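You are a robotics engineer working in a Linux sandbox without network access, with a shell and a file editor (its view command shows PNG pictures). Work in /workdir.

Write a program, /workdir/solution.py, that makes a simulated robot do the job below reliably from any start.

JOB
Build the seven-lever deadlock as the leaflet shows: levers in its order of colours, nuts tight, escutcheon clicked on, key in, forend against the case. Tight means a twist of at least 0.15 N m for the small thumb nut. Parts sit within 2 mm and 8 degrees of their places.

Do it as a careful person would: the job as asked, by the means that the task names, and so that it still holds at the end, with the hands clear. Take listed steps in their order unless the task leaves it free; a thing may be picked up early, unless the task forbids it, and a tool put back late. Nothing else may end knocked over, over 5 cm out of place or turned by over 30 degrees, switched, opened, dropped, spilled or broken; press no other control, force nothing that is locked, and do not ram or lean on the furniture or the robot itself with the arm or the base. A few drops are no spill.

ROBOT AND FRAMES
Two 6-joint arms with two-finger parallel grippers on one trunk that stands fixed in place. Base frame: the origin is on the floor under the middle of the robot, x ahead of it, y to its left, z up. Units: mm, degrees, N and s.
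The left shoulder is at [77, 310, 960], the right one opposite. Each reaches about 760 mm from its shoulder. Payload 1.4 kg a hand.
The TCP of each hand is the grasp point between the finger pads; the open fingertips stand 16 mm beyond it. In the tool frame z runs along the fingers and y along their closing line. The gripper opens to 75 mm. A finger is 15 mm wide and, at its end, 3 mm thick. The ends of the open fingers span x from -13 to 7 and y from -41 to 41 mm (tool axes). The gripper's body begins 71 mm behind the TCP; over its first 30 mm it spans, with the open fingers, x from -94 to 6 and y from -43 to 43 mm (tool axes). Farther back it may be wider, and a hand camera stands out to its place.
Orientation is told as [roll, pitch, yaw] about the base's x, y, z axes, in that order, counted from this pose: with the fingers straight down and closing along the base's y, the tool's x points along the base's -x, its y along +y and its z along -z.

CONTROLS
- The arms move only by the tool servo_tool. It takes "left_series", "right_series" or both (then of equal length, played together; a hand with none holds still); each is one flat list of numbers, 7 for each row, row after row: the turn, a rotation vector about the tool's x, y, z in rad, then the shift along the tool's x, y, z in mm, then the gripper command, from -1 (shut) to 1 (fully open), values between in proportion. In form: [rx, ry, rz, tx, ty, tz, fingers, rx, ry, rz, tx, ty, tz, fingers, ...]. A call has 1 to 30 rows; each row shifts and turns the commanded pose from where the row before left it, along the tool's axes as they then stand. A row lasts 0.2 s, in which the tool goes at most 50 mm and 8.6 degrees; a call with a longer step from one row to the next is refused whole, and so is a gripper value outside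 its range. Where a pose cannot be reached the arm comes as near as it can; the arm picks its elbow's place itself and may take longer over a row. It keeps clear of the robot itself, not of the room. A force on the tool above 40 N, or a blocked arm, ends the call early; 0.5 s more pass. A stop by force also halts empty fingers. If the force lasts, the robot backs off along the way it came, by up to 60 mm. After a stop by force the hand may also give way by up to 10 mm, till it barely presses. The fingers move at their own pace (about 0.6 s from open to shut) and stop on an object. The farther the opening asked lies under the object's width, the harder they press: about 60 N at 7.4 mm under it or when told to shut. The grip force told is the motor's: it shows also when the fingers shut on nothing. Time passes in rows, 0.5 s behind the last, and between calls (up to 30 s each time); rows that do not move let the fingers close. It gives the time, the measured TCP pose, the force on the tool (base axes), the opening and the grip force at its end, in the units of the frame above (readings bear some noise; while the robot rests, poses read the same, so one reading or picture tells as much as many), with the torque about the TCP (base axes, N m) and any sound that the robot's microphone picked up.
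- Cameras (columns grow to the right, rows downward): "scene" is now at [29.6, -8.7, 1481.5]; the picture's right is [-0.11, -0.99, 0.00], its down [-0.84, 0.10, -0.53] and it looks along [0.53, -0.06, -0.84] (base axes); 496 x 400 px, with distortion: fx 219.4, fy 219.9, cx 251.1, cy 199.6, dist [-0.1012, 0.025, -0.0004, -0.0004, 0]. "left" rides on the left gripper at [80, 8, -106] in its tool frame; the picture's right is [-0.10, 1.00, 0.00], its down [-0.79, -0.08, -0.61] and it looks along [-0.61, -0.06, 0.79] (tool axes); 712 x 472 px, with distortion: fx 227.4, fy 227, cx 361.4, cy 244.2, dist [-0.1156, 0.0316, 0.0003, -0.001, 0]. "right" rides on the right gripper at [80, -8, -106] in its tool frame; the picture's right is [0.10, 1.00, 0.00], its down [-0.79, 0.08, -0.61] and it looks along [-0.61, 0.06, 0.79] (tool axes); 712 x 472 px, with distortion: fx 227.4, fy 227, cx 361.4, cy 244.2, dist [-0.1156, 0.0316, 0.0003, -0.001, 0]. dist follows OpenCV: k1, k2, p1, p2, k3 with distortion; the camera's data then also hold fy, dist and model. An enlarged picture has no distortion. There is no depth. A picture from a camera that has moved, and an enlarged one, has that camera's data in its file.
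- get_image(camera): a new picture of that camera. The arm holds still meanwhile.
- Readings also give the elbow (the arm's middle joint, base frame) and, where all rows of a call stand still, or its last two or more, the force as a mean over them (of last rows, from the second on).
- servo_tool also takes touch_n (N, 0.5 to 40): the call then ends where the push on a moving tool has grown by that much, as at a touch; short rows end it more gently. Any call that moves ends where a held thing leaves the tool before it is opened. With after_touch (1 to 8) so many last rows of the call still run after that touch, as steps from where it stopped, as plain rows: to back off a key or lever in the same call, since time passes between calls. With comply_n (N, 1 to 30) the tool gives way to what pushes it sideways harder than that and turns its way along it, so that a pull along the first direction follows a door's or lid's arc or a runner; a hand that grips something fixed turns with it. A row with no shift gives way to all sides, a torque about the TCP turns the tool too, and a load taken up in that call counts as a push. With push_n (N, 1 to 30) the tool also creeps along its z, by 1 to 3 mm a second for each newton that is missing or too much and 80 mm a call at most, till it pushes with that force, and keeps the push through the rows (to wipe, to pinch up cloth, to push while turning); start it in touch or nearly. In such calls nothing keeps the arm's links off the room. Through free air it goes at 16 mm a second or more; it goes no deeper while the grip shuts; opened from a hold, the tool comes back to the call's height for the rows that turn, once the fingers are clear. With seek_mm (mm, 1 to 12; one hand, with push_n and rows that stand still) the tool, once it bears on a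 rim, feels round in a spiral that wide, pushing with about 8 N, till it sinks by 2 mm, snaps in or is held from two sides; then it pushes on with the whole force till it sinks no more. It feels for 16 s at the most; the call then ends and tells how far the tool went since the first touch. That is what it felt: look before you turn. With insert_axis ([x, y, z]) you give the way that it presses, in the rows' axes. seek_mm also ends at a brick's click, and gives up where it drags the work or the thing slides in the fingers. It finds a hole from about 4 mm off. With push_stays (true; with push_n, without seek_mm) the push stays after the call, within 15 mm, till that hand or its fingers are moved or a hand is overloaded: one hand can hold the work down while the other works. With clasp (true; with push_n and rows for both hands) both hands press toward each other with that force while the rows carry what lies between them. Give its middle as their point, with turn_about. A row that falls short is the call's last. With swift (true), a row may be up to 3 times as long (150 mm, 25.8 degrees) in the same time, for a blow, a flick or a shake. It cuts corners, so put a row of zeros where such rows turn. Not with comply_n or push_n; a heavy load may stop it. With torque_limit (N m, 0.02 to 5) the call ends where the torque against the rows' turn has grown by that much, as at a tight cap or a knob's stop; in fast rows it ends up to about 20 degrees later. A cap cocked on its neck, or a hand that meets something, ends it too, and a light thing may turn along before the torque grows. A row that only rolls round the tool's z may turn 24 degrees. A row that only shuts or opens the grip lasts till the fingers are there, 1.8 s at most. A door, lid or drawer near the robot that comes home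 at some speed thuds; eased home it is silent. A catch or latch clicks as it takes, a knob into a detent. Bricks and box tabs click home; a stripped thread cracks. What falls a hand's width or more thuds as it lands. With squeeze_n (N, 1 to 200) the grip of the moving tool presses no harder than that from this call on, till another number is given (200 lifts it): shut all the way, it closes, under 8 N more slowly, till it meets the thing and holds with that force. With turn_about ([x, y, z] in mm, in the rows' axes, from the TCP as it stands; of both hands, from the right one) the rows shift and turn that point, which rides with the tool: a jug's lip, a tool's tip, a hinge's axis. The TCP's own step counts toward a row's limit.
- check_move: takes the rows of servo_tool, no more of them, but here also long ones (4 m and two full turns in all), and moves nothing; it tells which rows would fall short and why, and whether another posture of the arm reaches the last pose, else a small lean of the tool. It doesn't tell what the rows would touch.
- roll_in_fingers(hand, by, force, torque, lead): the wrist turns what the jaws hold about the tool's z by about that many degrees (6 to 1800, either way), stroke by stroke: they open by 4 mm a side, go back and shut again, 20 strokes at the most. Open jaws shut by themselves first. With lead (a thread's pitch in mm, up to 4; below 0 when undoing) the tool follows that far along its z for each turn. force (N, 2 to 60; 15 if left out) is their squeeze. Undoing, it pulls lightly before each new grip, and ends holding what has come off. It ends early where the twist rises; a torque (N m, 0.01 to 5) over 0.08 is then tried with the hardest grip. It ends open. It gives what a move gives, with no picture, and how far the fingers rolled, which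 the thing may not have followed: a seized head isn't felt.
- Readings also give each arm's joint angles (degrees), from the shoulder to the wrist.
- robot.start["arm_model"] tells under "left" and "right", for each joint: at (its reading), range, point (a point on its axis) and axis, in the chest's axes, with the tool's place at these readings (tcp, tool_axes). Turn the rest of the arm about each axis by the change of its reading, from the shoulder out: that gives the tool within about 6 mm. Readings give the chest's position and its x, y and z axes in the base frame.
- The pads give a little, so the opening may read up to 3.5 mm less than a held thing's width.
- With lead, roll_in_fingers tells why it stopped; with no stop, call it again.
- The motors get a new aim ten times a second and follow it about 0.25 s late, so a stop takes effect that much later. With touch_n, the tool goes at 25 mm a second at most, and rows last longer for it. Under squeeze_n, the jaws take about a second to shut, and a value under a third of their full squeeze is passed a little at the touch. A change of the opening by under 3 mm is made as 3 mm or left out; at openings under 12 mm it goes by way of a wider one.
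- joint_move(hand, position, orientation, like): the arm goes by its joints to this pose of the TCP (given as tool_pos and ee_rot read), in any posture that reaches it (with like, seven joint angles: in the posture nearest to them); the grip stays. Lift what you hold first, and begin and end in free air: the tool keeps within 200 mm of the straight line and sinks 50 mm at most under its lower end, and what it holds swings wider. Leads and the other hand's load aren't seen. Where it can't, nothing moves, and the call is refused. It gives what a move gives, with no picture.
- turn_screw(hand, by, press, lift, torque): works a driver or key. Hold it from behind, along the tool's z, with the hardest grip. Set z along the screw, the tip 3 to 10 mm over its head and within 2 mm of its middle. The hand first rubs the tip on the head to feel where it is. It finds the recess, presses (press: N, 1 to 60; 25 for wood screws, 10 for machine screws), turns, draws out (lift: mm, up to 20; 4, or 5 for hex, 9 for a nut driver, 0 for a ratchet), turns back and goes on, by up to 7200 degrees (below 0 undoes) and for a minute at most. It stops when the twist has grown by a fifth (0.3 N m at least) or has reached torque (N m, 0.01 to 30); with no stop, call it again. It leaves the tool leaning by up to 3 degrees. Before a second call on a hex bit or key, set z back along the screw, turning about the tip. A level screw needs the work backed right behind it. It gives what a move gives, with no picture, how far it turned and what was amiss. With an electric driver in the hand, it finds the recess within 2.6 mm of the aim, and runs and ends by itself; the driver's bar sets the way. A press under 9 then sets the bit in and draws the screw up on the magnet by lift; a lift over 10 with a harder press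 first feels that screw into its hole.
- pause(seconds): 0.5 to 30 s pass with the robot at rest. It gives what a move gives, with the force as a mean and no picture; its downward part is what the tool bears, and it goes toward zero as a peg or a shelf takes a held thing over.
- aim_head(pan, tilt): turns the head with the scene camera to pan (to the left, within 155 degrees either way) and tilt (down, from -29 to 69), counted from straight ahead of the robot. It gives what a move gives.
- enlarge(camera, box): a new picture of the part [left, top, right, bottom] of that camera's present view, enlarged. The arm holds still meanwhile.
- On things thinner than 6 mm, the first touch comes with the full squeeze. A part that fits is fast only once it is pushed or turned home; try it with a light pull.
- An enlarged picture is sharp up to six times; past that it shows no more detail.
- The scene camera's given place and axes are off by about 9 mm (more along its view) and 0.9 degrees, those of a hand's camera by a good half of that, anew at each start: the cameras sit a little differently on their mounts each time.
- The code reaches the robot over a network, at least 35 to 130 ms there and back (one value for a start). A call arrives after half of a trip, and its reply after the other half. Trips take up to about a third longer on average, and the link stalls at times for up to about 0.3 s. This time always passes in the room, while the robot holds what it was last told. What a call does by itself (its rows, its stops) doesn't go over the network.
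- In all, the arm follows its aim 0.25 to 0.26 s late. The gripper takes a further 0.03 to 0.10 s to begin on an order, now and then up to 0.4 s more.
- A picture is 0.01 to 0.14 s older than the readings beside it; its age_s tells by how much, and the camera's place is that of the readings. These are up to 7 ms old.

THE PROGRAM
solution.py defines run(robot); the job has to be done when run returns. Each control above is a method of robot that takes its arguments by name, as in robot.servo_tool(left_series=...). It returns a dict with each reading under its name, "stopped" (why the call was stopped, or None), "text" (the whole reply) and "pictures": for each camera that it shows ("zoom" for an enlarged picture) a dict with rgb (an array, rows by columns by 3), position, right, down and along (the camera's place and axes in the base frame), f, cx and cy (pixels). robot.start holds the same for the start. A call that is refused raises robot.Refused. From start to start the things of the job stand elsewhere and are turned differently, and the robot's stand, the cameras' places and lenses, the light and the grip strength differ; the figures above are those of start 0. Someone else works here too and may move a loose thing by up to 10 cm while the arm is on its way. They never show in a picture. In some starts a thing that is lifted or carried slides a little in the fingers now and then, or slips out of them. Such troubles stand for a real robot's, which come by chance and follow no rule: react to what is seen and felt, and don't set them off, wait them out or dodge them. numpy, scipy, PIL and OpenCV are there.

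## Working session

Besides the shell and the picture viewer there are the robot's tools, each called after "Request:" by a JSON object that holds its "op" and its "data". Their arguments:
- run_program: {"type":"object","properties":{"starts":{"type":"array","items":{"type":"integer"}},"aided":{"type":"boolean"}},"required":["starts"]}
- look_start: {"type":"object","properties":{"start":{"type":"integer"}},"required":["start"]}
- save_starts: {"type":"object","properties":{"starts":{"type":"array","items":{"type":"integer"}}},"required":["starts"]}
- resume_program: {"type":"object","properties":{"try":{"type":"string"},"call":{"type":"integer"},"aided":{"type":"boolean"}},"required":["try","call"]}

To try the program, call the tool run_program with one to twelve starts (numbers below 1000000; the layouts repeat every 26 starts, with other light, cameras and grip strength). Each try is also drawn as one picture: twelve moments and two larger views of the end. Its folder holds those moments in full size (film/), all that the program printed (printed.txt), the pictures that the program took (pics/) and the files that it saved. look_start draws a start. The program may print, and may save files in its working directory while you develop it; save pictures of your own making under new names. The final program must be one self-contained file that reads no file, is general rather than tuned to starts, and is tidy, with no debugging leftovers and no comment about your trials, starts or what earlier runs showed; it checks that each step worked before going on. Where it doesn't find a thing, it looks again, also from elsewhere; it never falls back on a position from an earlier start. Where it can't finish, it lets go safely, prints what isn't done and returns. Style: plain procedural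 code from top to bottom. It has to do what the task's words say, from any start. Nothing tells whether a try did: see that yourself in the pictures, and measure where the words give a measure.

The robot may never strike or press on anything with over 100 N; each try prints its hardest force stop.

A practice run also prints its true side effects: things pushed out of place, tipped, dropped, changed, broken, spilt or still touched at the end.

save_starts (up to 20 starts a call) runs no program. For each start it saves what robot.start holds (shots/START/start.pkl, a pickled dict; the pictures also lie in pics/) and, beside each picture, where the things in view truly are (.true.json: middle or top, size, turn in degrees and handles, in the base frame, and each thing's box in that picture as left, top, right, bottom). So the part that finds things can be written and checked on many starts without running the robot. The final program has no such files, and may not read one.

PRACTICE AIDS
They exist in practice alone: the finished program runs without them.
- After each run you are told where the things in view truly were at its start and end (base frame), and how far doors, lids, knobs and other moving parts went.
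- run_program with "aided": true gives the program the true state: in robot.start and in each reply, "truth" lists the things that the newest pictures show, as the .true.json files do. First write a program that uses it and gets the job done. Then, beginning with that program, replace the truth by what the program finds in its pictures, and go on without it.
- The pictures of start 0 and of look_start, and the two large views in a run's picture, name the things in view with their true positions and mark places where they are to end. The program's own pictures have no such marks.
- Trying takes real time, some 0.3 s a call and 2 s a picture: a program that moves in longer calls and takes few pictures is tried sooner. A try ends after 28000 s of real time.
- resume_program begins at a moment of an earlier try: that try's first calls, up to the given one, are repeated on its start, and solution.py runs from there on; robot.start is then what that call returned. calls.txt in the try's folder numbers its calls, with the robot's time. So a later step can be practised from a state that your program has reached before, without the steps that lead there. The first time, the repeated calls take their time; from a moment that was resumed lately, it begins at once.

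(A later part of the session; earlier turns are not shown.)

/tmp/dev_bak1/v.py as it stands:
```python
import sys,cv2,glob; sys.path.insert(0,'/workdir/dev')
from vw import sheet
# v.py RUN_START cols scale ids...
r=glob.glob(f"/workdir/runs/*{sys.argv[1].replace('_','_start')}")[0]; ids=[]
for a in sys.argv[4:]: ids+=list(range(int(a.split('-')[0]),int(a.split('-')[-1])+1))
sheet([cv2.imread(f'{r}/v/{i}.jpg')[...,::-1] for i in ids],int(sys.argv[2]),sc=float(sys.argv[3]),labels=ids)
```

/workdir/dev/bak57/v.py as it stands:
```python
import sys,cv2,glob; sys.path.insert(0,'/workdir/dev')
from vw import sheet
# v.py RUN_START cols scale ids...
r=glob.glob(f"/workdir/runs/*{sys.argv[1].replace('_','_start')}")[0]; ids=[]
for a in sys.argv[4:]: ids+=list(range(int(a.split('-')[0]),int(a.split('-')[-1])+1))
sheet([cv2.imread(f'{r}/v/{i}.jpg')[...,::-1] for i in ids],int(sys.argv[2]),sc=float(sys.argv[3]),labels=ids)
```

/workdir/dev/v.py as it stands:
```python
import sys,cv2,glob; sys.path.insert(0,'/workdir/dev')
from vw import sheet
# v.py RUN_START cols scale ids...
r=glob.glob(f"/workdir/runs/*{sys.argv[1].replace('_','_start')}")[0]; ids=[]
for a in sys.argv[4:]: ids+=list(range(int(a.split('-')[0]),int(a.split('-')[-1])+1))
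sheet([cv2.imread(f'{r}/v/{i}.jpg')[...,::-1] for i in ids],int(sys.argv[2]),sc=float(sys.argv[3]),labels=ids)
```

```bash
cd /workdir/dev; cat lg.sh; cat harness.py; sed -n 275,330p look.py
```

```text
#!/bin/bash
# lg.sh RUN [grep -v pattern]
f=$(ls -d /workdir/runs/*${1/_/_start})/log.txt
grep -vE "${2:- lock | in hand }" $f | cut -d' ' -f1,3- | cut -c1-${3:-130}
import sys,pickle,time,traceback,os,json; sys.path.insert(0,'/workdir/dev')
import numpy as np, cv2
import full as F
from full import S
np.set_printoptions(precision=1,suppress=True,linewidth=200)
H=dict(calls=0,n=0,view=None,depth=0); LOG=open('log.txt','w'); os.makedirs('v',exist_ok=True); T0=time.time()
def fmt(x):
    if isinstance(x,np.ndarray) and x.shape==(4,4): return f"[{x[0,3]:.1f} {x[1,3]:.1f} {x[2,3]:.1f}|{' '.join(f'{a:.1f}' for a in F.rotvec(x[:3,:3]))}]"
    if isinstance(x,(float,np.floating)): return f'{x:.2f}'
    if hasattr(x,'kind'): return x.kind
    if isinstance(x,(tuple,list)): return '('+' '.join(fmt(a) for a in x[:8])+')'
    if isinstance(x,dict): return '{}'
    return str(x)
def note(*a):
    if a[0]=='ORDER': S.order=list(a[1]); return save('ready')
    if a[0]=='TRACE': return LOG.write(traceback.format_exc())
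    if a[0]=='SAVE': return save(a[1])
    print(f"{H['calls']} {S.now['time_s']:.0f}s v{H['n']}",*[fmt(x) for x in a],file=LOG,flush=True)
F.note=note
def overlay(view,shape,T,screens,im,col):
    X,al=F.edge_points(shape,*F.outline(view,shape,T,screens,step=4))
    if not len(X): return
    P,uv,n=F.project_edges(view,T,X,al); off,w=F.nearest_edges(view,uv,n,1.0)
    for p,ww in zip(uv,w): cv2.circle(im,(int(p[0]*16),int(p[1]*16)),12,col if ww>0.3 else (255,0,0),-1,cv2.LINE_AA,4)
PEND=[]
def flush(keep=0):
    while len(PEND)>keep: flush1(PEND.pop(0))
def flush1(v):
    im=(255*(v['rgb']/255.)**.7).astype(np.uint8)
    fits=v.get('fits',{})
    if v['name']=='scene' and v['size'][0]>1000:
        for t in S.things: overlay(v,t.shape,F.inv(v['pose'])@t.pose if t.kind!='leaflet' else t.seen,None,im,(0,255,255))
    else:
        for k,(sh,T,scr,s) in enumerate(fits.values()):
            overlay(v,sh,T,scr,im,[(0,255,255),(255,255,0),(255,0,255)][k%3]); cv2.putText(im,f'{s:.2f}',(80+50*k,14),0,.5,(255,255,0),1)
    cv2.imwrite(f"v/{v['n']}.jpg",im[...,::-1])
    pickle.dump({**{k:v[k] for k in('f','c','pose','name','hand','opening')},'png':cv2.imencode('.jpg',v['rgb'],[1,97])[1],'fits':[(len(sh['ends']),T,s) for sh,T,scr,s in fits.values()],'held':v['held']},open(f"v/{v['n']}.pkl",'wb'))
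def viewer(f):
    def g(*a,**k):
        flush(1); v=f(*a,**k); H['n']+=1; v['n']=H['n']; PEND.append(v); s=v['name']
        v['hand']=F.hand(s) if s!='scene' else None; v['opening']=S.now.get(s+'_opening'); v['held']=S.held and S.held.kind; return v
    return g
F.look=viewer(F.look); F.top_view=viewer(F.top_view)
_refine=F.refine_in
def refine(sights,shape,T,*a,**k):
    T,s=_refine(sights,shape,T,*a,**k); key=len(shape['ends'])
    for view,C,screens in sights:
        d=view.setdefault('fits',{})
        if key not in d or s>d[key][3]: d[key]=(shape,C@T,screens,s)
    return T,s
F.refine_in=refine
_command=F.command
def command(control,**a):
    H['calls']+=1; r=_command(control,**a)
    ex=[l for l in r['text'].split('\n') if not l.startswith(('left_','right_','chest','head','time','stops so far','stopped in')) and 'allow a turn' not in l and l.strip()]
    if r.get('stopped') or (ex and control not in('enlarge','get_image')): note('!',control,str(r.get('stopped'))[:110],' / '.join(ex)[:300])
    return r
F.command=command
def save(name):
    d={k:v for k,v in vars(S).items() if k!='robot'}; d['now']={k:v for k,v in S.now.items() if k not in('pictures','truth')}
    pickle.dump((d,H['calls'],H['n']),open(f"cp_{H['calls']}.pkl",'wb')); note('CHECKPOINT',name,f'real {time.time()-T0:.0f}')
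def load(robot,path):
    d,H['calls'],H['n']=pickle.load(open(path,'rb')); vars(S).update(d); S.robot=robot; S.now.update(robot.start); vars(S).setdefault('watching',None)
    for a in S.arms.values(): a.aim=np.r_[a.aim,np.zeros(6)][:12]
    for t in S.things:
        if t.kind!='lever': t.shape=F.SHAPES[t.kind]
        vars(t).setdefault('perched',False); vars(t).setdefault('home',t.pose)
        if t.stand is not None: t.stand=F.STANDS[t.kind][1]
    if not hasattr(S,'ground'): S.ground=cv2.convexHull(np.float32(np.concatenate([F.corners(F.looks(t),t.pose)[:,:2] for t in S.things]+[s['quads'].reshape(-1,3)[:,:2] for s in S.stands])))
def guard(f):
    def run(robot):
        try: f(robot)
        except Exception: print(traceback.format_exc()[-900:]); LOG.write(traceback.format_exc())
        flush(); LOG.flush()
    return run
GL=[]
_glide=F.glide
def glide(side,goals,free=True,extra=0.0):
    arm=S.arms[side]; q0=F.joints(side); a0=arm.aim.copy(); r=_glide(side,goals,free,extra); q1=F.joints(side)
    with open('glide.txt','a') as f, np.printoptions(precision=2,floatmode='fixed',sign=' '):
        print(H['calls'],side[0],len(goals),'F' if free else 'C','q',q1.round(),'sag',arm.sag.round(1),'err',q1-goals[-1],'lag',arm.aim[:6]-F.read_joints(side),'mm',(F.hand(side)-F.forward(side,goals[-1]))[:3,3].round(1),'f',np.array(S.now[side+'_wrist_force']).round(0),file=f)
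    return r
F.glide=glide
def photo(n=3,sides=('left','right'),dist=60):
    case=F.of_kind('case')[0]
    for side in sides:
        maps=F.height_maps(); opts=F.viewpoints(side,F.apply(case.pose,(0,0,40)),maps,dist); vis=[]
        for _ in range(min(n,len(opts))):
            sp=[min([np.linalg.norm(q-v) for v in vis],default=-abs(q[5])) for q in opts]; vis.append(opts[int(np.argmax(sp))])
            S.arms[side].opening=75; F.travel(side,F.forward(side,vis[-1]),20); F.look_at_lock(side)
def nutyaw(): return [t["yaw"] for t in S.now.get("truth") or [] if "nut" in t["name"] and t["centre"][2] > 780]
F.nutyaw=nutyaw
_plan=F.plan_for
def plan_for(t,fine=False):
    H['plans']=H.get('plans',0)+(not fine)
    if H['plans']>H.get('most',999): raise F.Stuck('plan limit')
    return _plan(t,fine)
F.plan_for=plan_for
_find=F.find_again
def find_again(t):
    S.seek=True; save('lost '+t.kind); S.seek=False; _find(t)
F.find_again=find_again
def drops(chance):
    put=F.put_in; done=set(); rng=np.random.default_rng()
    def put_in(side,t,width):
        if id(t) not in done:
            done.add(id(t))
            if rng.random()<chance.get(t.kind,0):
                way=F.way_over(side,F.hand(side),F.shifted(F.hand_for(t,t.clear+4),(0,0,6)),F.travel.__defaults__[0]); u=rng.random()
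                F.glide(side,way[:max(1,int(u*len(way)))]); note('DROP',t.kind,u,F.held_pose())
                S.held=None; F.set_jaws(side,width+5); F.set_jaws(side,0); S.held=t
                if S.now[side+'_opening']<0.4*width: raise F.Slipped
                note('REGRIPPED'); raise F.Slipped
        return put(side,t,width)
    F.put_in=put_in
def go_on(path,count=99):
    def run(robot):
        H['most']=8*count; load(robot,path); to_do=[t for t in S.order if not t.built][:count]
        try:
            if getattr(S,'seek',False): F.find_again(to_do[0])
            for t in to_do:
                F.install(t)
                if t.kind=='nut': save('nut'); F.tighten(t)
                save(t.kind)
            F.park()
        except F.Stuck as e: F.give_up(e,'rest')
    return guard(run)

def calibrate():
    """Looks at the case and some parts with each hand, to learn where the hands and the scene camera truly are."""
    case = of_kind("case")[0]
    mounts, head = {side: arm.mount for side, arm in S.arms.items()}, S.head
    sights, unmatched = [("scene", None, case, case.seen)], []

    def add_sight(shot):
        seen = match(shot)
        note("sight", shot.side, shot.thing, seen is not None)
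        if seen is not None:
            sights.extend([("scene", None, shot.thing, shot.thing.seen)] * (shot.thing is not case) + [(shot.side, shot.q, shot.thing, seen)])
            adjust(sights, mounts, head)
            for thing in S.things:
                if not any(thing is sight[2] for sight in sights):
                    thing.pose = lay_flat(S.head, thing, thing.seen, thing.pose[2, 3])
        return seen is not None

    for side in S.arms:
        for thing, q in calibration_tour(side):
            travel(side, forward(side, q), 35)
            view = look(side, corners(looks(thing), thing.pose, (45, 45, 0)))
            shot = SimpleNamespace(side=side, q=read_joints(side), thing=thing, view=view, hide=screens(view, []))
            if not add_sight(shot):
                unmatched.append(shot)
    for shot in unmatched:
        add_sight(shot)
    for side in S.arms:
        if sum(name == side for name, *_ in sights) < 2:
            raise Stuck(f"the {side} hand's camera does not find the case")


def near(point, without=None):
    return [t for t in S.things if t is not without and t is not S.held and np.linalg.norm(t.pose[:2, 3] - point[:2]) < 170]


def place_hand(side, T):
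    """Takes it that the hand truly is at T."""
    S.arms[side].offset = inverse(side, T) - read_joints(side)


def least_score(thing):
    """The share of a thing's outline that has to be found: less for the clear cover."""
    return 0.38 if thing.kind == "cover" else 0.45


def shown_share(view, shape, T, hide):
    """How much of a shape's outline lies in the view and is not hidden."""
    return len(outline(view, shape, T, hide)[0]) / (len(outline(view, shape, T, margin=-1e4)[0]) + 1)


def take_bearings(view, thing, point):
    """Corrects where a hand's view of a thing was taken from, by the lock, a stand or a part on one near the point; False where none shows."""
    shapes = [placed(lock_shape(), of_kind("case")[0].pose), *[shape for shape in S.stands if len(shape["ends"])]]
    shapes += [placed(looks(t), t.pose) for t in S.things if t.stand is not None and t is not thing]
    marks = [(shape, pose(corners(shape, np.eye(4)).mean(0))) for shape in shapes]
```

```bash
cd /workdir/dev; ./lg.sh 67_50 'lock|peck|sink|in hand' 260 | tail -32; ls /workdir/runs/067_start50 | head -40
```

```text
506 v131 CHECKPOINT lost key real 2011
508 v132 bearings 0.92 [1.8 -1.4 0.1|0.0 0.1 -0.1]
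508 v132 lying key ((0.64 3.35 [491.2 -36.5 746.2|-1.9 89.6 1.9]) (0.67 3.20 [492.0 -36.3 745.0|5.1 89.1 8.4]) (0.61 3.18 [492.0 -36.4 745.4|-1.9 89.7 1.9]))
510 v133 confirm key [491.2 -36.5 746.2|-1.9 89.6 1.9] ((0.56 2.91 [495.7 -35.0 741.4|9.5 87.6 10.4]) (0.56 2.90 [495.9 -35.0 740.8|8.9 87.2 10.1]))
510 v133 found again key [495.7 -35.0 751.4|9.5 87.6 10.4] True
510 v133 CHECKPOINT lost key real 2104
512 v134 bearings 0.93 [2.4 -1.1 1.9|0.1 0.2 -0.1]
512 v134 lying key ((0.64 3.59 [493.2 -36.1 742.9|7.0 87.9 10.0]) (0.65 3.55 [492.4 -36.6 745.0|7.5 88.7 10.8]) (0.63 3.55 [492.9 -36.3 743.8|7.1 88.5 10.2]))
514 v135 confirm key [493.2 -36.1 742.9|7.0 87.9 10.0] ((0.56 2.88 [496.2 -35.2 739.8|8.7 86.7 8.8]) (0.56 2.83 [495.9 -36.5 741.1|9.1 87.6 10.5]))
514 v135 found again key [496.2 -35.2 749.8|8.7 86.7 8.8] True
514 v135 CHECKPOINT lost key real 2182
516 v136 bearings 0.93 [3.2 0.3 2.6|0.1 0.0 -0.1]
516 v136 lying key ((0.63 3.53 [492.8 -36.4 743.8|1.6 87.8 4.8]) (0.63 3.49 [493.1 -36.2 743.0|1.5 87.3 4.5]) (0.60 3.46 [492.2 -37.0 746.2|-1.9 89.7 2.0]))
518 v137 confirm key [492.8 -36.4 743.8|1.6 87.8 4.8] ((0.56 2.91 [496.3 -35.3 739.6|9.3 86.7 9.6]) (0.56 2.86 [496.3 -35.1 739.5|9.2 86.7 9.3]))
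518 v137 found again key [496.3 -35.3 749.6|9.3 86.7 9.6] True
518 v137 CHECKPOINT lost key real 2245
520 v138 bearings 0.94 [2.1 -1.2 0.8|0.1 0.2 -0.0]
520 v138 lying key ((0.62 3.70 [492.4 -36.6 744.3|0.9 88.5 4.3]) (0.63 3.56 [492.9 -36.1 743.4|7.3 88.2 10.3]) (0.63 3.53 [493.0 -36.2 743.1|3.0 87.9 6.2]))
522 v139 confirm key [492.4 -36.6 744.3|0.9 88.5 4.3] ((0.55 2.77 [495.9 -37.0 741.1|9.4 87.7 11.3]) (0.55 2.77 [495.8 -37.0 741.2|8.9 87.8 10.9]))
522 v139 found again key [495.9 -37.0 751.1|9.4 87.7 11.3] True
522 v139 CHECKPOINT lost key real 2357
524 v140 bearings 0.94 [1.9 -1.0 0.5|0.1 0.3 -0.1]
524 v140 lying key ((0.61 3.65 [492.1 -36.9 745.4|0.9 89.0 4.6]) (0.63 3.40 [492.6 -36.5 744.4|7.3 88.7 10.7]) (0.62 3.39 [492.8 -36.4 743.6|3.5 88.3 6.9]))
526 v141 confirm key [492.1 -36.9 745.4|0.9 89.0 4.6] ((0.57 2.95 [496.1 -35.8 740.0|7.4 86.9 7.9]) (0.57 2.91 [496.3 -35.6 739.8|8.6 86.9 9.1]))
526 v141 found again key [496.1 -35.8 750.0|7.4 86.9 7.9] True
Traceback recent call last):
 File "/workdir/dev/full.py", line 2450, in run
   install(to_do[0])
   ~~~~~~~^^^^^^^^^^
 File "/workdir/dev/full.py", line 2251, in install
   raise Stuck(f"no hand can take the {thing.kind} to its place")
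full.Stuck: hand can take the key to its place
calls.txt
cp_114.pkl
cp_156.pkl
cp_180.pkl
cp_202.pkl
cp_225.pkl
cp_245.pkl
cp_264.pkl
cp_301.pkl
cp_319.pkl
cp_333.pkl
cp_359.pkl
cp_374.pkl
cp_397.pkl
cp_412.pkl
cp_438.pkl
cp_451.pkl
cp_490.pkl
cp_502.pkl
cp_506.pkl
cp_510.pkl
cp_514.pkl
cp_518.pkl
cp_522.pkl
cp_54.pkl
cp_72.pkl
cp_97.pkl
film
film.png
glide.txt
log.txt
pics
printed.txt
solution.py
v
```

```bash
cd /workdir/dev; ./lg.sh 67_50 'lock|peck|sink|in hand' 200 | tail -45 | head -14; python3 v.py 67_50 2 1 128 129 132 133; cp /workdir/pics/m.png /workdir/pics/m1.png;  ./lg.sh 67_112 'lock|peck|sink|in hand' 200 | tail -45 | head -24
```

```text
490 v128 seated escutcheon 0.67 0.67 [0.3 -0.1 -0.2|1.0 0.1 0.5]
490 v128 CHECKPOINT escutcheon real 1899
490 v128 plan key right [-0.0 -3.7 68.7|-114.0 114.0 24.2] 2.34 0.00 21.70 None
492 v129 locate key (0.78 0.68) [1.9 2.3 0.8|-0.0 -0.1 0.1]
494 v129 at grip [-0.2 0.3 0.3|0.0 0.2 -0.1]
495 v129 gripped 3.20 3.70
497 v129 DROP key 0.55 [506.6 -19.3 819.2|-0.9 1.2 -85.2]
499 v129 SLIPPED key [507.5 -19.8 821.1|-0.6 1.0 -85.1]
502 v129 CHECKPOINT lost key real 1920
504 v130 bearings 0.92 [2.1 -3.0 0.3|0.0 0.3 -0.3]
504 v130 lying key ((0.61 3.41 [493.8 -36.1 741.8|1.8 87.6 4.9]) (0.60 3.10 [493.6 -36.1 741.9|1.9 87.7 4.8]) (0.62 3.05 [493.7 -36.1 742.5|7.8 88.3 10.8]))
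506 v131 confirm key [493.8 -36.1 741.8|1.8 87.6 4.9] ((0.69 3.17 [493.8 -39.1 745.0|8.4 88.6 12.6]) (0.69 3.16 [493.9 -38.7 744.6|7.9 88.4 11.5]))
506 v131 found again key [493.8 -39.1 743.6|8.4 88.6 12.6] True
506 v131 CHECKPOINT lost key real 2011
491 v137 lying key ((0.70 3.18 [511.8 -32.9 743.0|74.7 65.8 -74.6]) (0.70 3.18 [511.8 -32.9 742.8|74.8 65.9 -74.6]) (0.70 3.17 [511.9 -32.9 743.0|74.7 65.8 -74.6]))
493 v138 bearings 0.84 [-6.8 -1.2 -0.7|0.3 -1.0 -5.2]
493 v138 confirm key [511.8 -32.9 743.0|74.7 65.8 -74.6] ((0.67 3.98 [512.2 -33.5 743.0|75.0 65.4 -74.7]) (0.69 3.92 [512.0 -33.8 743.4|75.7 63.2 -73.4]))
493 v138 found again key [512.2 -33.5 744.0|74.8 65.5 -74.8] False
493 v138 plan key right [-13.2 -0.0 32.0|-147.4 0.0 -103.2] 1.24 inf 17.50 [384.6 5.4 744.0|-100.8 41.8 100.8]
495 v139 locate key (0.57) [1.6 -7.9 -2.1|0.2 -0.1 -0.1]
495 v139 CHECKPOINT lost key real 1729
497 v140 bearings 0.84 [-8.3 0.6 -1.6|-0.3 0.1 -4.1]
497 v140 lying key ((0.70 3.25 [511.8 -32.9 743.0|74.8 65.9 -74.5]) (0.69 3.17 [511.9 -33.0 743.3|74.7 65.8 -74.6]) (0.69 3.16 [511.8 -32.9 743.2|74.6 65.8 -74.5]))
499 v141 bearings 0.85 [-7.1 -1.2 -1.0|0.3 -1.0 -5.2]
499 v141 confirm key [511.8 -32.9 743.0|74.8 65.9 -74.5] ((0.68 4.10 [512.1 -33.6 743.1|75.0 65.3 -74.7]) (0.68 4.10 [512.1 -33.6 743.1|75.0 65.3 -74.7]))
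499 v141 found again key [512.1 -33.6 744.0|74.9 65.5 -74.9] False
499 v141 plan key right [-13.2 -0.0 32.0|-147.4 0.0 -103.2] 1.24 inf 17.50 [384.6 5.4 744.0|-100.8 41.8 100.8]
501 v142 locate key (0.59) [1.3 -8.1 -2.4|0.2 -0.2 -0.1]
501 v142 CHECKPOINT lost key real 1783
503 v143 bearings 0.85 [-9.5 -0.1 -1.6|-0.3 0.2 -4.2]
503 v143 lying key ((0.69 3.10 [511.9 -32.9 743.1|74.7 65.7 -74.6]) (0.69 3.10 [511.9 -32.9 743.1|74.7 65.7 -74.6]) (0.68 3.08 [511.8 -32.9 743.1|74.7 65.8 -74.6]))
505 v144 bearings 0.85 [-6.8 -1.3 -1.1|0.3 -1.0 -5.2]
505 v144 confirm key [511.9 -32.9 743.1|74.7 65.7 -74.6] ((0.67 3.96 [512.0 -33.8 743.6|75.0 65.3 -74.8]) (0.67 3.91 [512.1 -33.6 743.1|75.0 65.4 -74.7]))
505 v144 found again key [512.0 -33.8 744.0|74.9 65.5 -74.9] False
505 v144 plan key right [-13.2 -0.0 32.0|-147.4 0.0 -103.2] 1.24 inf 17.50 [384.6 5.4 744.0|-100.8 41.8 100.8]
507 v145 locate key (0.58) [1.0 -8.0 -2.1|0.2 -0.1 0.0]
507 v145 CHECKPOINT lost key real 1838
509 v146 bearings 0.84 [-8.8 0.6 -1.3|-0.3 0.2 -4.1]
```

View /workdir/pics/m1.png

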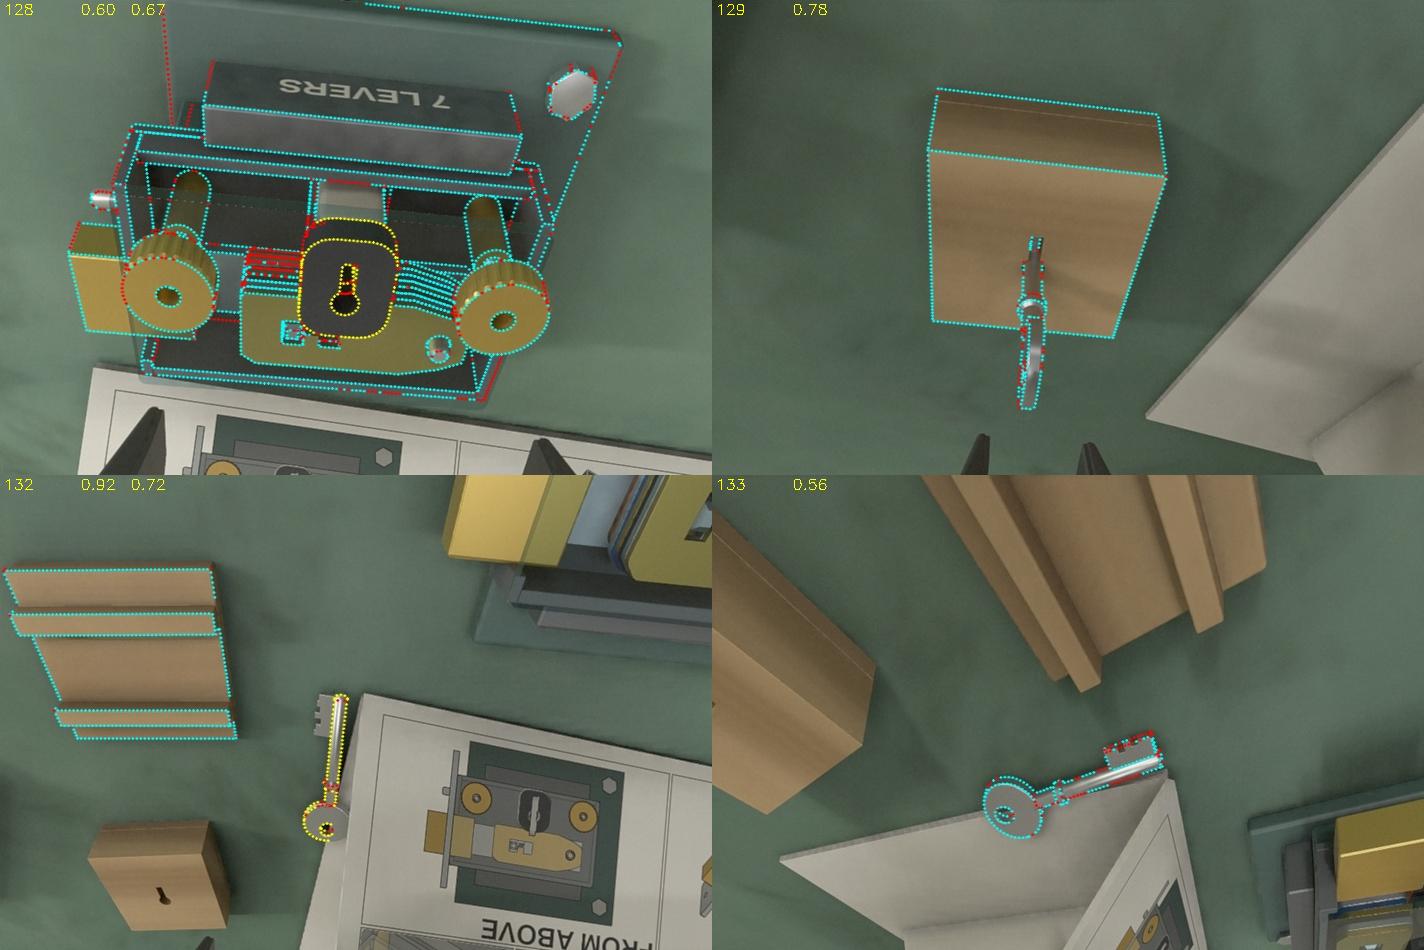

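```bash
cd /workdir/dev; python3 v.py 67_112 3 0.8 137 138 139; cp /workdir/pics/m.png /workdir/pics/m1.png;  ./lg.sh 67_114 'lock|peck|sink|in hand' 200 | grep -A14 'DROP cover'; ./lg.sh 67_116 'lock|peck|sink' 220 | grep -A50 'DROP guide' | head -50
```

```text
483 v113 DROP cover 0.99 [536.8 -10.5 813.0|-0.3 -0.0 -90.2]
485 v113 SLIPPED cover [535.9 -11.1 809.3|-0.5 0.1 -90.4]
490 v114 seated cover 0.46 0.46 [0.3 -0.1 -1.9|0.4 -0.8 -0.0]
490 v114 CHECKPOINT cover real 2680
490 v114 plan nut right [-3.7 0.0 19.7|0.0 156.0 0.0] 1.12 0.97 38.50 None
492 v115 locate nut (0.72) [-1.4 5.1 -0.8|-0.2 0.4 0.1]
495 v115 at grip [-0.6 -0.2 -0.4|-0.0 0.1 0.1]
496 v115 gripped 19.80 20.50
505 v119 before release 5.00 (5.04 0.57)
506 v119 let go -7.33 -0.30 12
510 v120 seated nut 0.76 0.18 [-0.2 -0.0 4.8|-0.3 0.5 0.0]
510 v120 CHECKPOINT nut real 2720
510 v120 CHECKPOINT nut real 2720
510 v120 plan nut right [-2.5 0.0 19.8|0.0 163.0 0.0] 0.68 0.38 38.50 None
512 v121 locate nut (0.71) [0.2 0.4 -0.1|-0.1 0.3 -0.1]
64 v19 DROP guide 0.38 [412.4 -55.4 780.0|-16.1 -4.5 -168.8]
66 v19 SLIPPED guide [413.3 -55.9 780.5|-16.0 -4.8 -169.0]
69 v19 CHECKPOINT lost guide real 240
71 v20 bearings 0.61 [-0.5 -0.8 -1.7|-0.1 -0.2 0.1]
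71 v20 lying guide ((0.80 3.68 [372.8 16.4 773.5|83.5 64.4 -67.8]) (0.80 3.67 [373.3 16.3 773.5|80.7 70.1 -72.6]) (0.79 3.60 [372.6 15.6 772.0|78.5 58.6 -70.2]))
74 v21 confirm guide [372.8 16.4 773.5|83.5 64.4 -67.8] ()
77 v22 bearings 0.75 [-2.2 -0.1 0.7|-0.1 0.6 0.4]
77 v22 confirm guide [372.8 16.4 773.5|83.5 64.4 -67.8] ((0.51 1.80 [346.7 13.4 757.1|7.8 76.6 4.0]) (0.51 1.77 [346.6 13.4 757.2|7.3 76.7 3.4]))
77 v22 lying guide ((0.80 3.68 [372.8 16.4 773.5|83.5 64.4 -67.8]) (0.80 3.67 [373.3 16.3 773.5|80.7 70.1 -72.6]) (0.79 3.60 [372.6 15.6 772.0|78.5 58.6 -70.2]))
79 v23 confirm guide [350.7 8.2 755.3|-7.6 -84.9 -6.5] ((0.48 1.37 [331.5 -4.2 768.0|113.7 -8.9 122.9]) (0.47 1.35 [331.4 -4.3 768.1|114.4 -9.9 123.3]))
81 v24 confirm guide [350.7 8.2 755.3|-7.6 -84.9 -6.5] ((0.51 1.68 [337.2 36.6 774.0|28.9 -88.9 88.0]) (0.51 1.67 [336.7 36.8 774.4|28.0 -89.3 89.0]))
98 v25 lying guide ((0.67 2.81 [401.1 -92.9 746.7|-39.6 -83.6 -39.5]) (0.67 2.81 [401.1 -92.9 746.7|-39.6 -83.6 -39.5]) (0.65 2.68 [386.3 -75.4 747.6|39.6 83.5 -39.6]))
100 v26 bearings 0.57 [0.1 4.0 -3.4|0.4 0.1 0.2]
100 v26 confirm guide [401.1 -92.9 746.7|-39.6 -83.6 -39.5] ((0.91 4.46 [400.5 -92.9 748.5|-38.3 -83.7 -38.5]) (0.91 4.46 [385.8 -76.0 748.7|38.3 84.3 -38.2]))
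100 v26 found again guide [400.5 -92.9 748.1|-38.4 -83.9 -38.4] False
100 v26 plan guide left [7.6 0.0 17.8|-0.0 -135.0 -0.0] 4.42 inf 36 [330.7 61.2 741.0|3.7 -6.3 59.9]
103 v27 locate guide (0.86) [2.0 3.5 -0.8|-0.2 0.4 -0.3]
108 v27 at grip [-2.4 -0.2 -0.4|-0.2 -0.3 0.1]
109 v27 gripped 17.60 18
115 v27 set down guide [0.8 -1.1 -1.1|-0.1 0.2 0.2]
116 v27 let go -2.93 1.06 12
119 v27 plan guide left [0.4 0.0 28.0|0.0 180.0 0.0] 0.00 0.00 36 None
121 v28 locate guide (0.86) [1.9 -0.4 -0.1|0.5 0.9 -1.1]
123 v28 at grip [0.1 0.7 -0.3|-0.2 -0.1 0.2]
124 v28 gripped 17.30 18
126 v29 in hand guide 0.68 [2.1 -0.2 0.7|0.6 1.9 -0.2]
129 v30 in hand guide 0.81 [-0.0 -0.1 0.1|0.1 -0.3 -0.1]
131 v31 in hand guide 0.89 [0.1 0.0 0.0|0.0 -0.3 -0.0]
133 v32 in hand guide 0.95 [-0.1 -0.0 0.0|-0.1 -0.0 0.0]
135 v33 in hand guide 0.92 [-0.1 -0.1 0.1|-0.0 0.1 0.0]
137 v34 in hand guide 0.93 [0.1 0.0 -0.1|-0.0 -0.1 -0.0]
139 v35 in hand guide 0.94 [-0.1 -0.0 0.1|-0.0 -0.0 -0.0]
139 v35 before release 0 (-0.96 0.51)
140 v35 let go -1.66 0.29 12
144 v36 seated guide 0.92 0.92 [-0.2 -0.4 -0.4|-0.3 -0.1 -0.3]
144 v36 CHECKPOINT guide real 835
144 v36 plan slide right [-5.5 -3.7 27.7|-114.0 114.0 24.2] 1.12 0.52 22.90 None
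147 v37 locate slide (0.81) [-0.9 2.3 1.0|0.7 0.4 0.1]
150 v37 at grip [-0.8 -0.5 -0.4|-0.0 -0.1 -0.4]
151 v37 gripped 4.20 4.90
153 v38 in hand slide 0.80 [-0.1 -1.0 -0.6|1.2 0.1 0.3]
154 v38 DROP slide 0.94 [483.6 37.7 812.9|-0.3 0.5 -89.7]
156 v38 SLIPPED slide [485.1 37.8 812.5|0.1 0.1 -89.8]
161 v39 seated slide 0.14 0.07 [0.5 0.1 24.7|0.3 0.8 -1.4]
164 v40 seated slide 0.14 0.14 [-0.1 0.7 -0.4|-0.2 0.6 0.3]
167 v41 seated slide 0.10 0.10 [0.1 0.0 -0.1|-0.4 -0.3 0.4]
167 v41 CHECKPOINT lost slide real 878
169 v42 bearings 0.51 [1.1 -1.0 1.1|0.4 -0.2 -0.2]
169 v42 lying slide ((0.89 5.33 [489.9 30.2 789.1|-0.3 0.3 -114.3]) (0.88 5.32 [489.9 30.2 789.1|-0.3 0.4 -114.3]) (0.88 5.30 [489.9 30.2 789.1|-0.2 0.2 -114.3]))
171 v43 bearings 0.45 [-0.1 -0.3 0.3|0.4 0.5 0.0]
```

View /workdir/pics/m1.png

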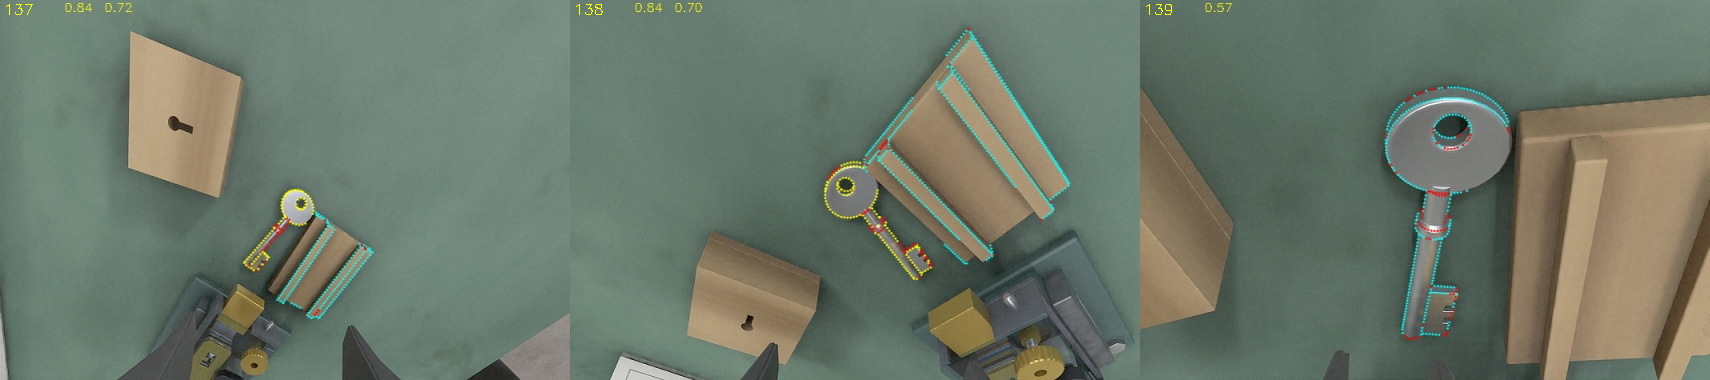

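```bash
cd /workdir/dev; cat v.py; ./lg.sh 67_114 'lock|peck|sink' 120 | grep -E 'guide' | head -20; cat raw.py
```

```text
import sys,cv2,glob; sys.path.insert(0,'/workdir/dev')
from vw import sheet
# v.py RUN_START cols scale ids...
r=glob.glob(f"/workdir/runs/*{sys.argv[1].replace('_','_start')}")[0]; ids=[]
for a in sys.argv[4:]: ids+=list(range(int(a.split('-')[0]),int(a.split('-')[-1])+1))
sheet([cv2.imread(f'{r}/v/{i}.jpg')[...,::-1] for i in ids],int(sys.argv[2]),sc=float(sys.argv[3]),labels=ids)
52 v17 plan guide right [-0.0 -3.7 28.7|-114.0 114.0 24.2] 1.12 0.00 34 None
55 v18 locate guide (0.92 0.54) [3.6 -1.5 -3.6|0.2 -1.0 -4.5]
60 v19 in hand guide 0.85 [0.3 -1.7 2.6|0.4 -0.5 0.4]
61 v19 DROP guide 0.24 [386.1 -306.2 751.8|-1.9 0.8 -161.8]
63 v19 SLIPPED guide [387.2 -306.2 752.4|-2.0 0.8 -161.8]
66 v19 CHECKPOINT lost guide real 210
68 v20 lying guide ((0.79 3.55 [388.6 -302.2 744.7|-1.7 0.7 -163.4]) (0.78 3.31 [389.8 -301.4 740.6|-0.1 0.0 16.9]) (0.7
70 v21 confirm guide [388.6 -302.2 744.7|-1.7 0.7 -163.4] ((0.88 4.34 [386.5 -299.7 735.9|-0.3 -0.5 -165.2]) (0.88 4.34 
70 v21 found again guide [386.5 -299.7 740.0|-0.0 -0.0 -165.2] False
70 v21 plan guide right [-0.0 -3.7 28.7|-114.0 114.0 24.2] 1.12 0.00 34 None
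72 v22 locate guide (0.91) [0.9 0.3 -3.1|0.1 -0.8 -0.0]
77 v23 in hand guide 0.78 [0.3 1.6 2.4|-0.1 -0.8 -0.3]
79 v24 in hand guide 0.89 [0.1 -0.3 0.2|-0.2 0.0 -0.0]
81 v25 in hand guide 0.86 [0.0 -0.1 0.0|-0.1 -0.1 0.0]
83 v26 in hand guide 0.86 [-0.0 -0.0 0.1|-0.0 0.0 0.0]
85 v27 in hand guide 0.86 [0.0 0.0 0.0|0.0 0.1 0.0]
87 v28 in hand guide 0.83 [-0.1 -0.0 -0.0|-0.0 0.0 0.1]
92 v29 seated guide 0.92 0.92 [-0.3 0.1 -0.1|0.1 -0.0 0.1]
92 v29 CHECKPOINT guide real 266
import cv2,pickle,numpy as np,glob,sys
# raw.py cols scale RUN_START:id ...
c,k=int(sys.argv[1]),float(sys.argv[2]); ims=[]
for a in sys.argv[3:]:
    r,n=a.split(':'); r=glob.glob(f"/workdir/runs/*{r.replace('_','_start')}")[0]
    v=pickle.load(open(f'{r}/v/{n}.pkl','rb')); im=cv2.imdecode(v['png'],1)[...,::-1]
    im=(255*(im/255.)**.7).astype(np.uint8); im=cv2.resize(im,(int(712*k),int(472*k)),interpolation=cv2.INTER_AREA); cv2.putText(im,a,(4,16),0,.5,(0,255,255),1); ims.append(im)
ims+=[0*ims[0]]*(-len(ims)%c)
cv2.imwrite('/workdir/pics/m.png',np.vstack([np.hstack(ims[i:i+c]) for i in range(0,len(ims),c)]))
```

```bash
cd /workdir/dev; python3 raw.py 2 1 67_116:28 67_116:36 67_114:22 67_114:114
```

```text
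(no output)
```

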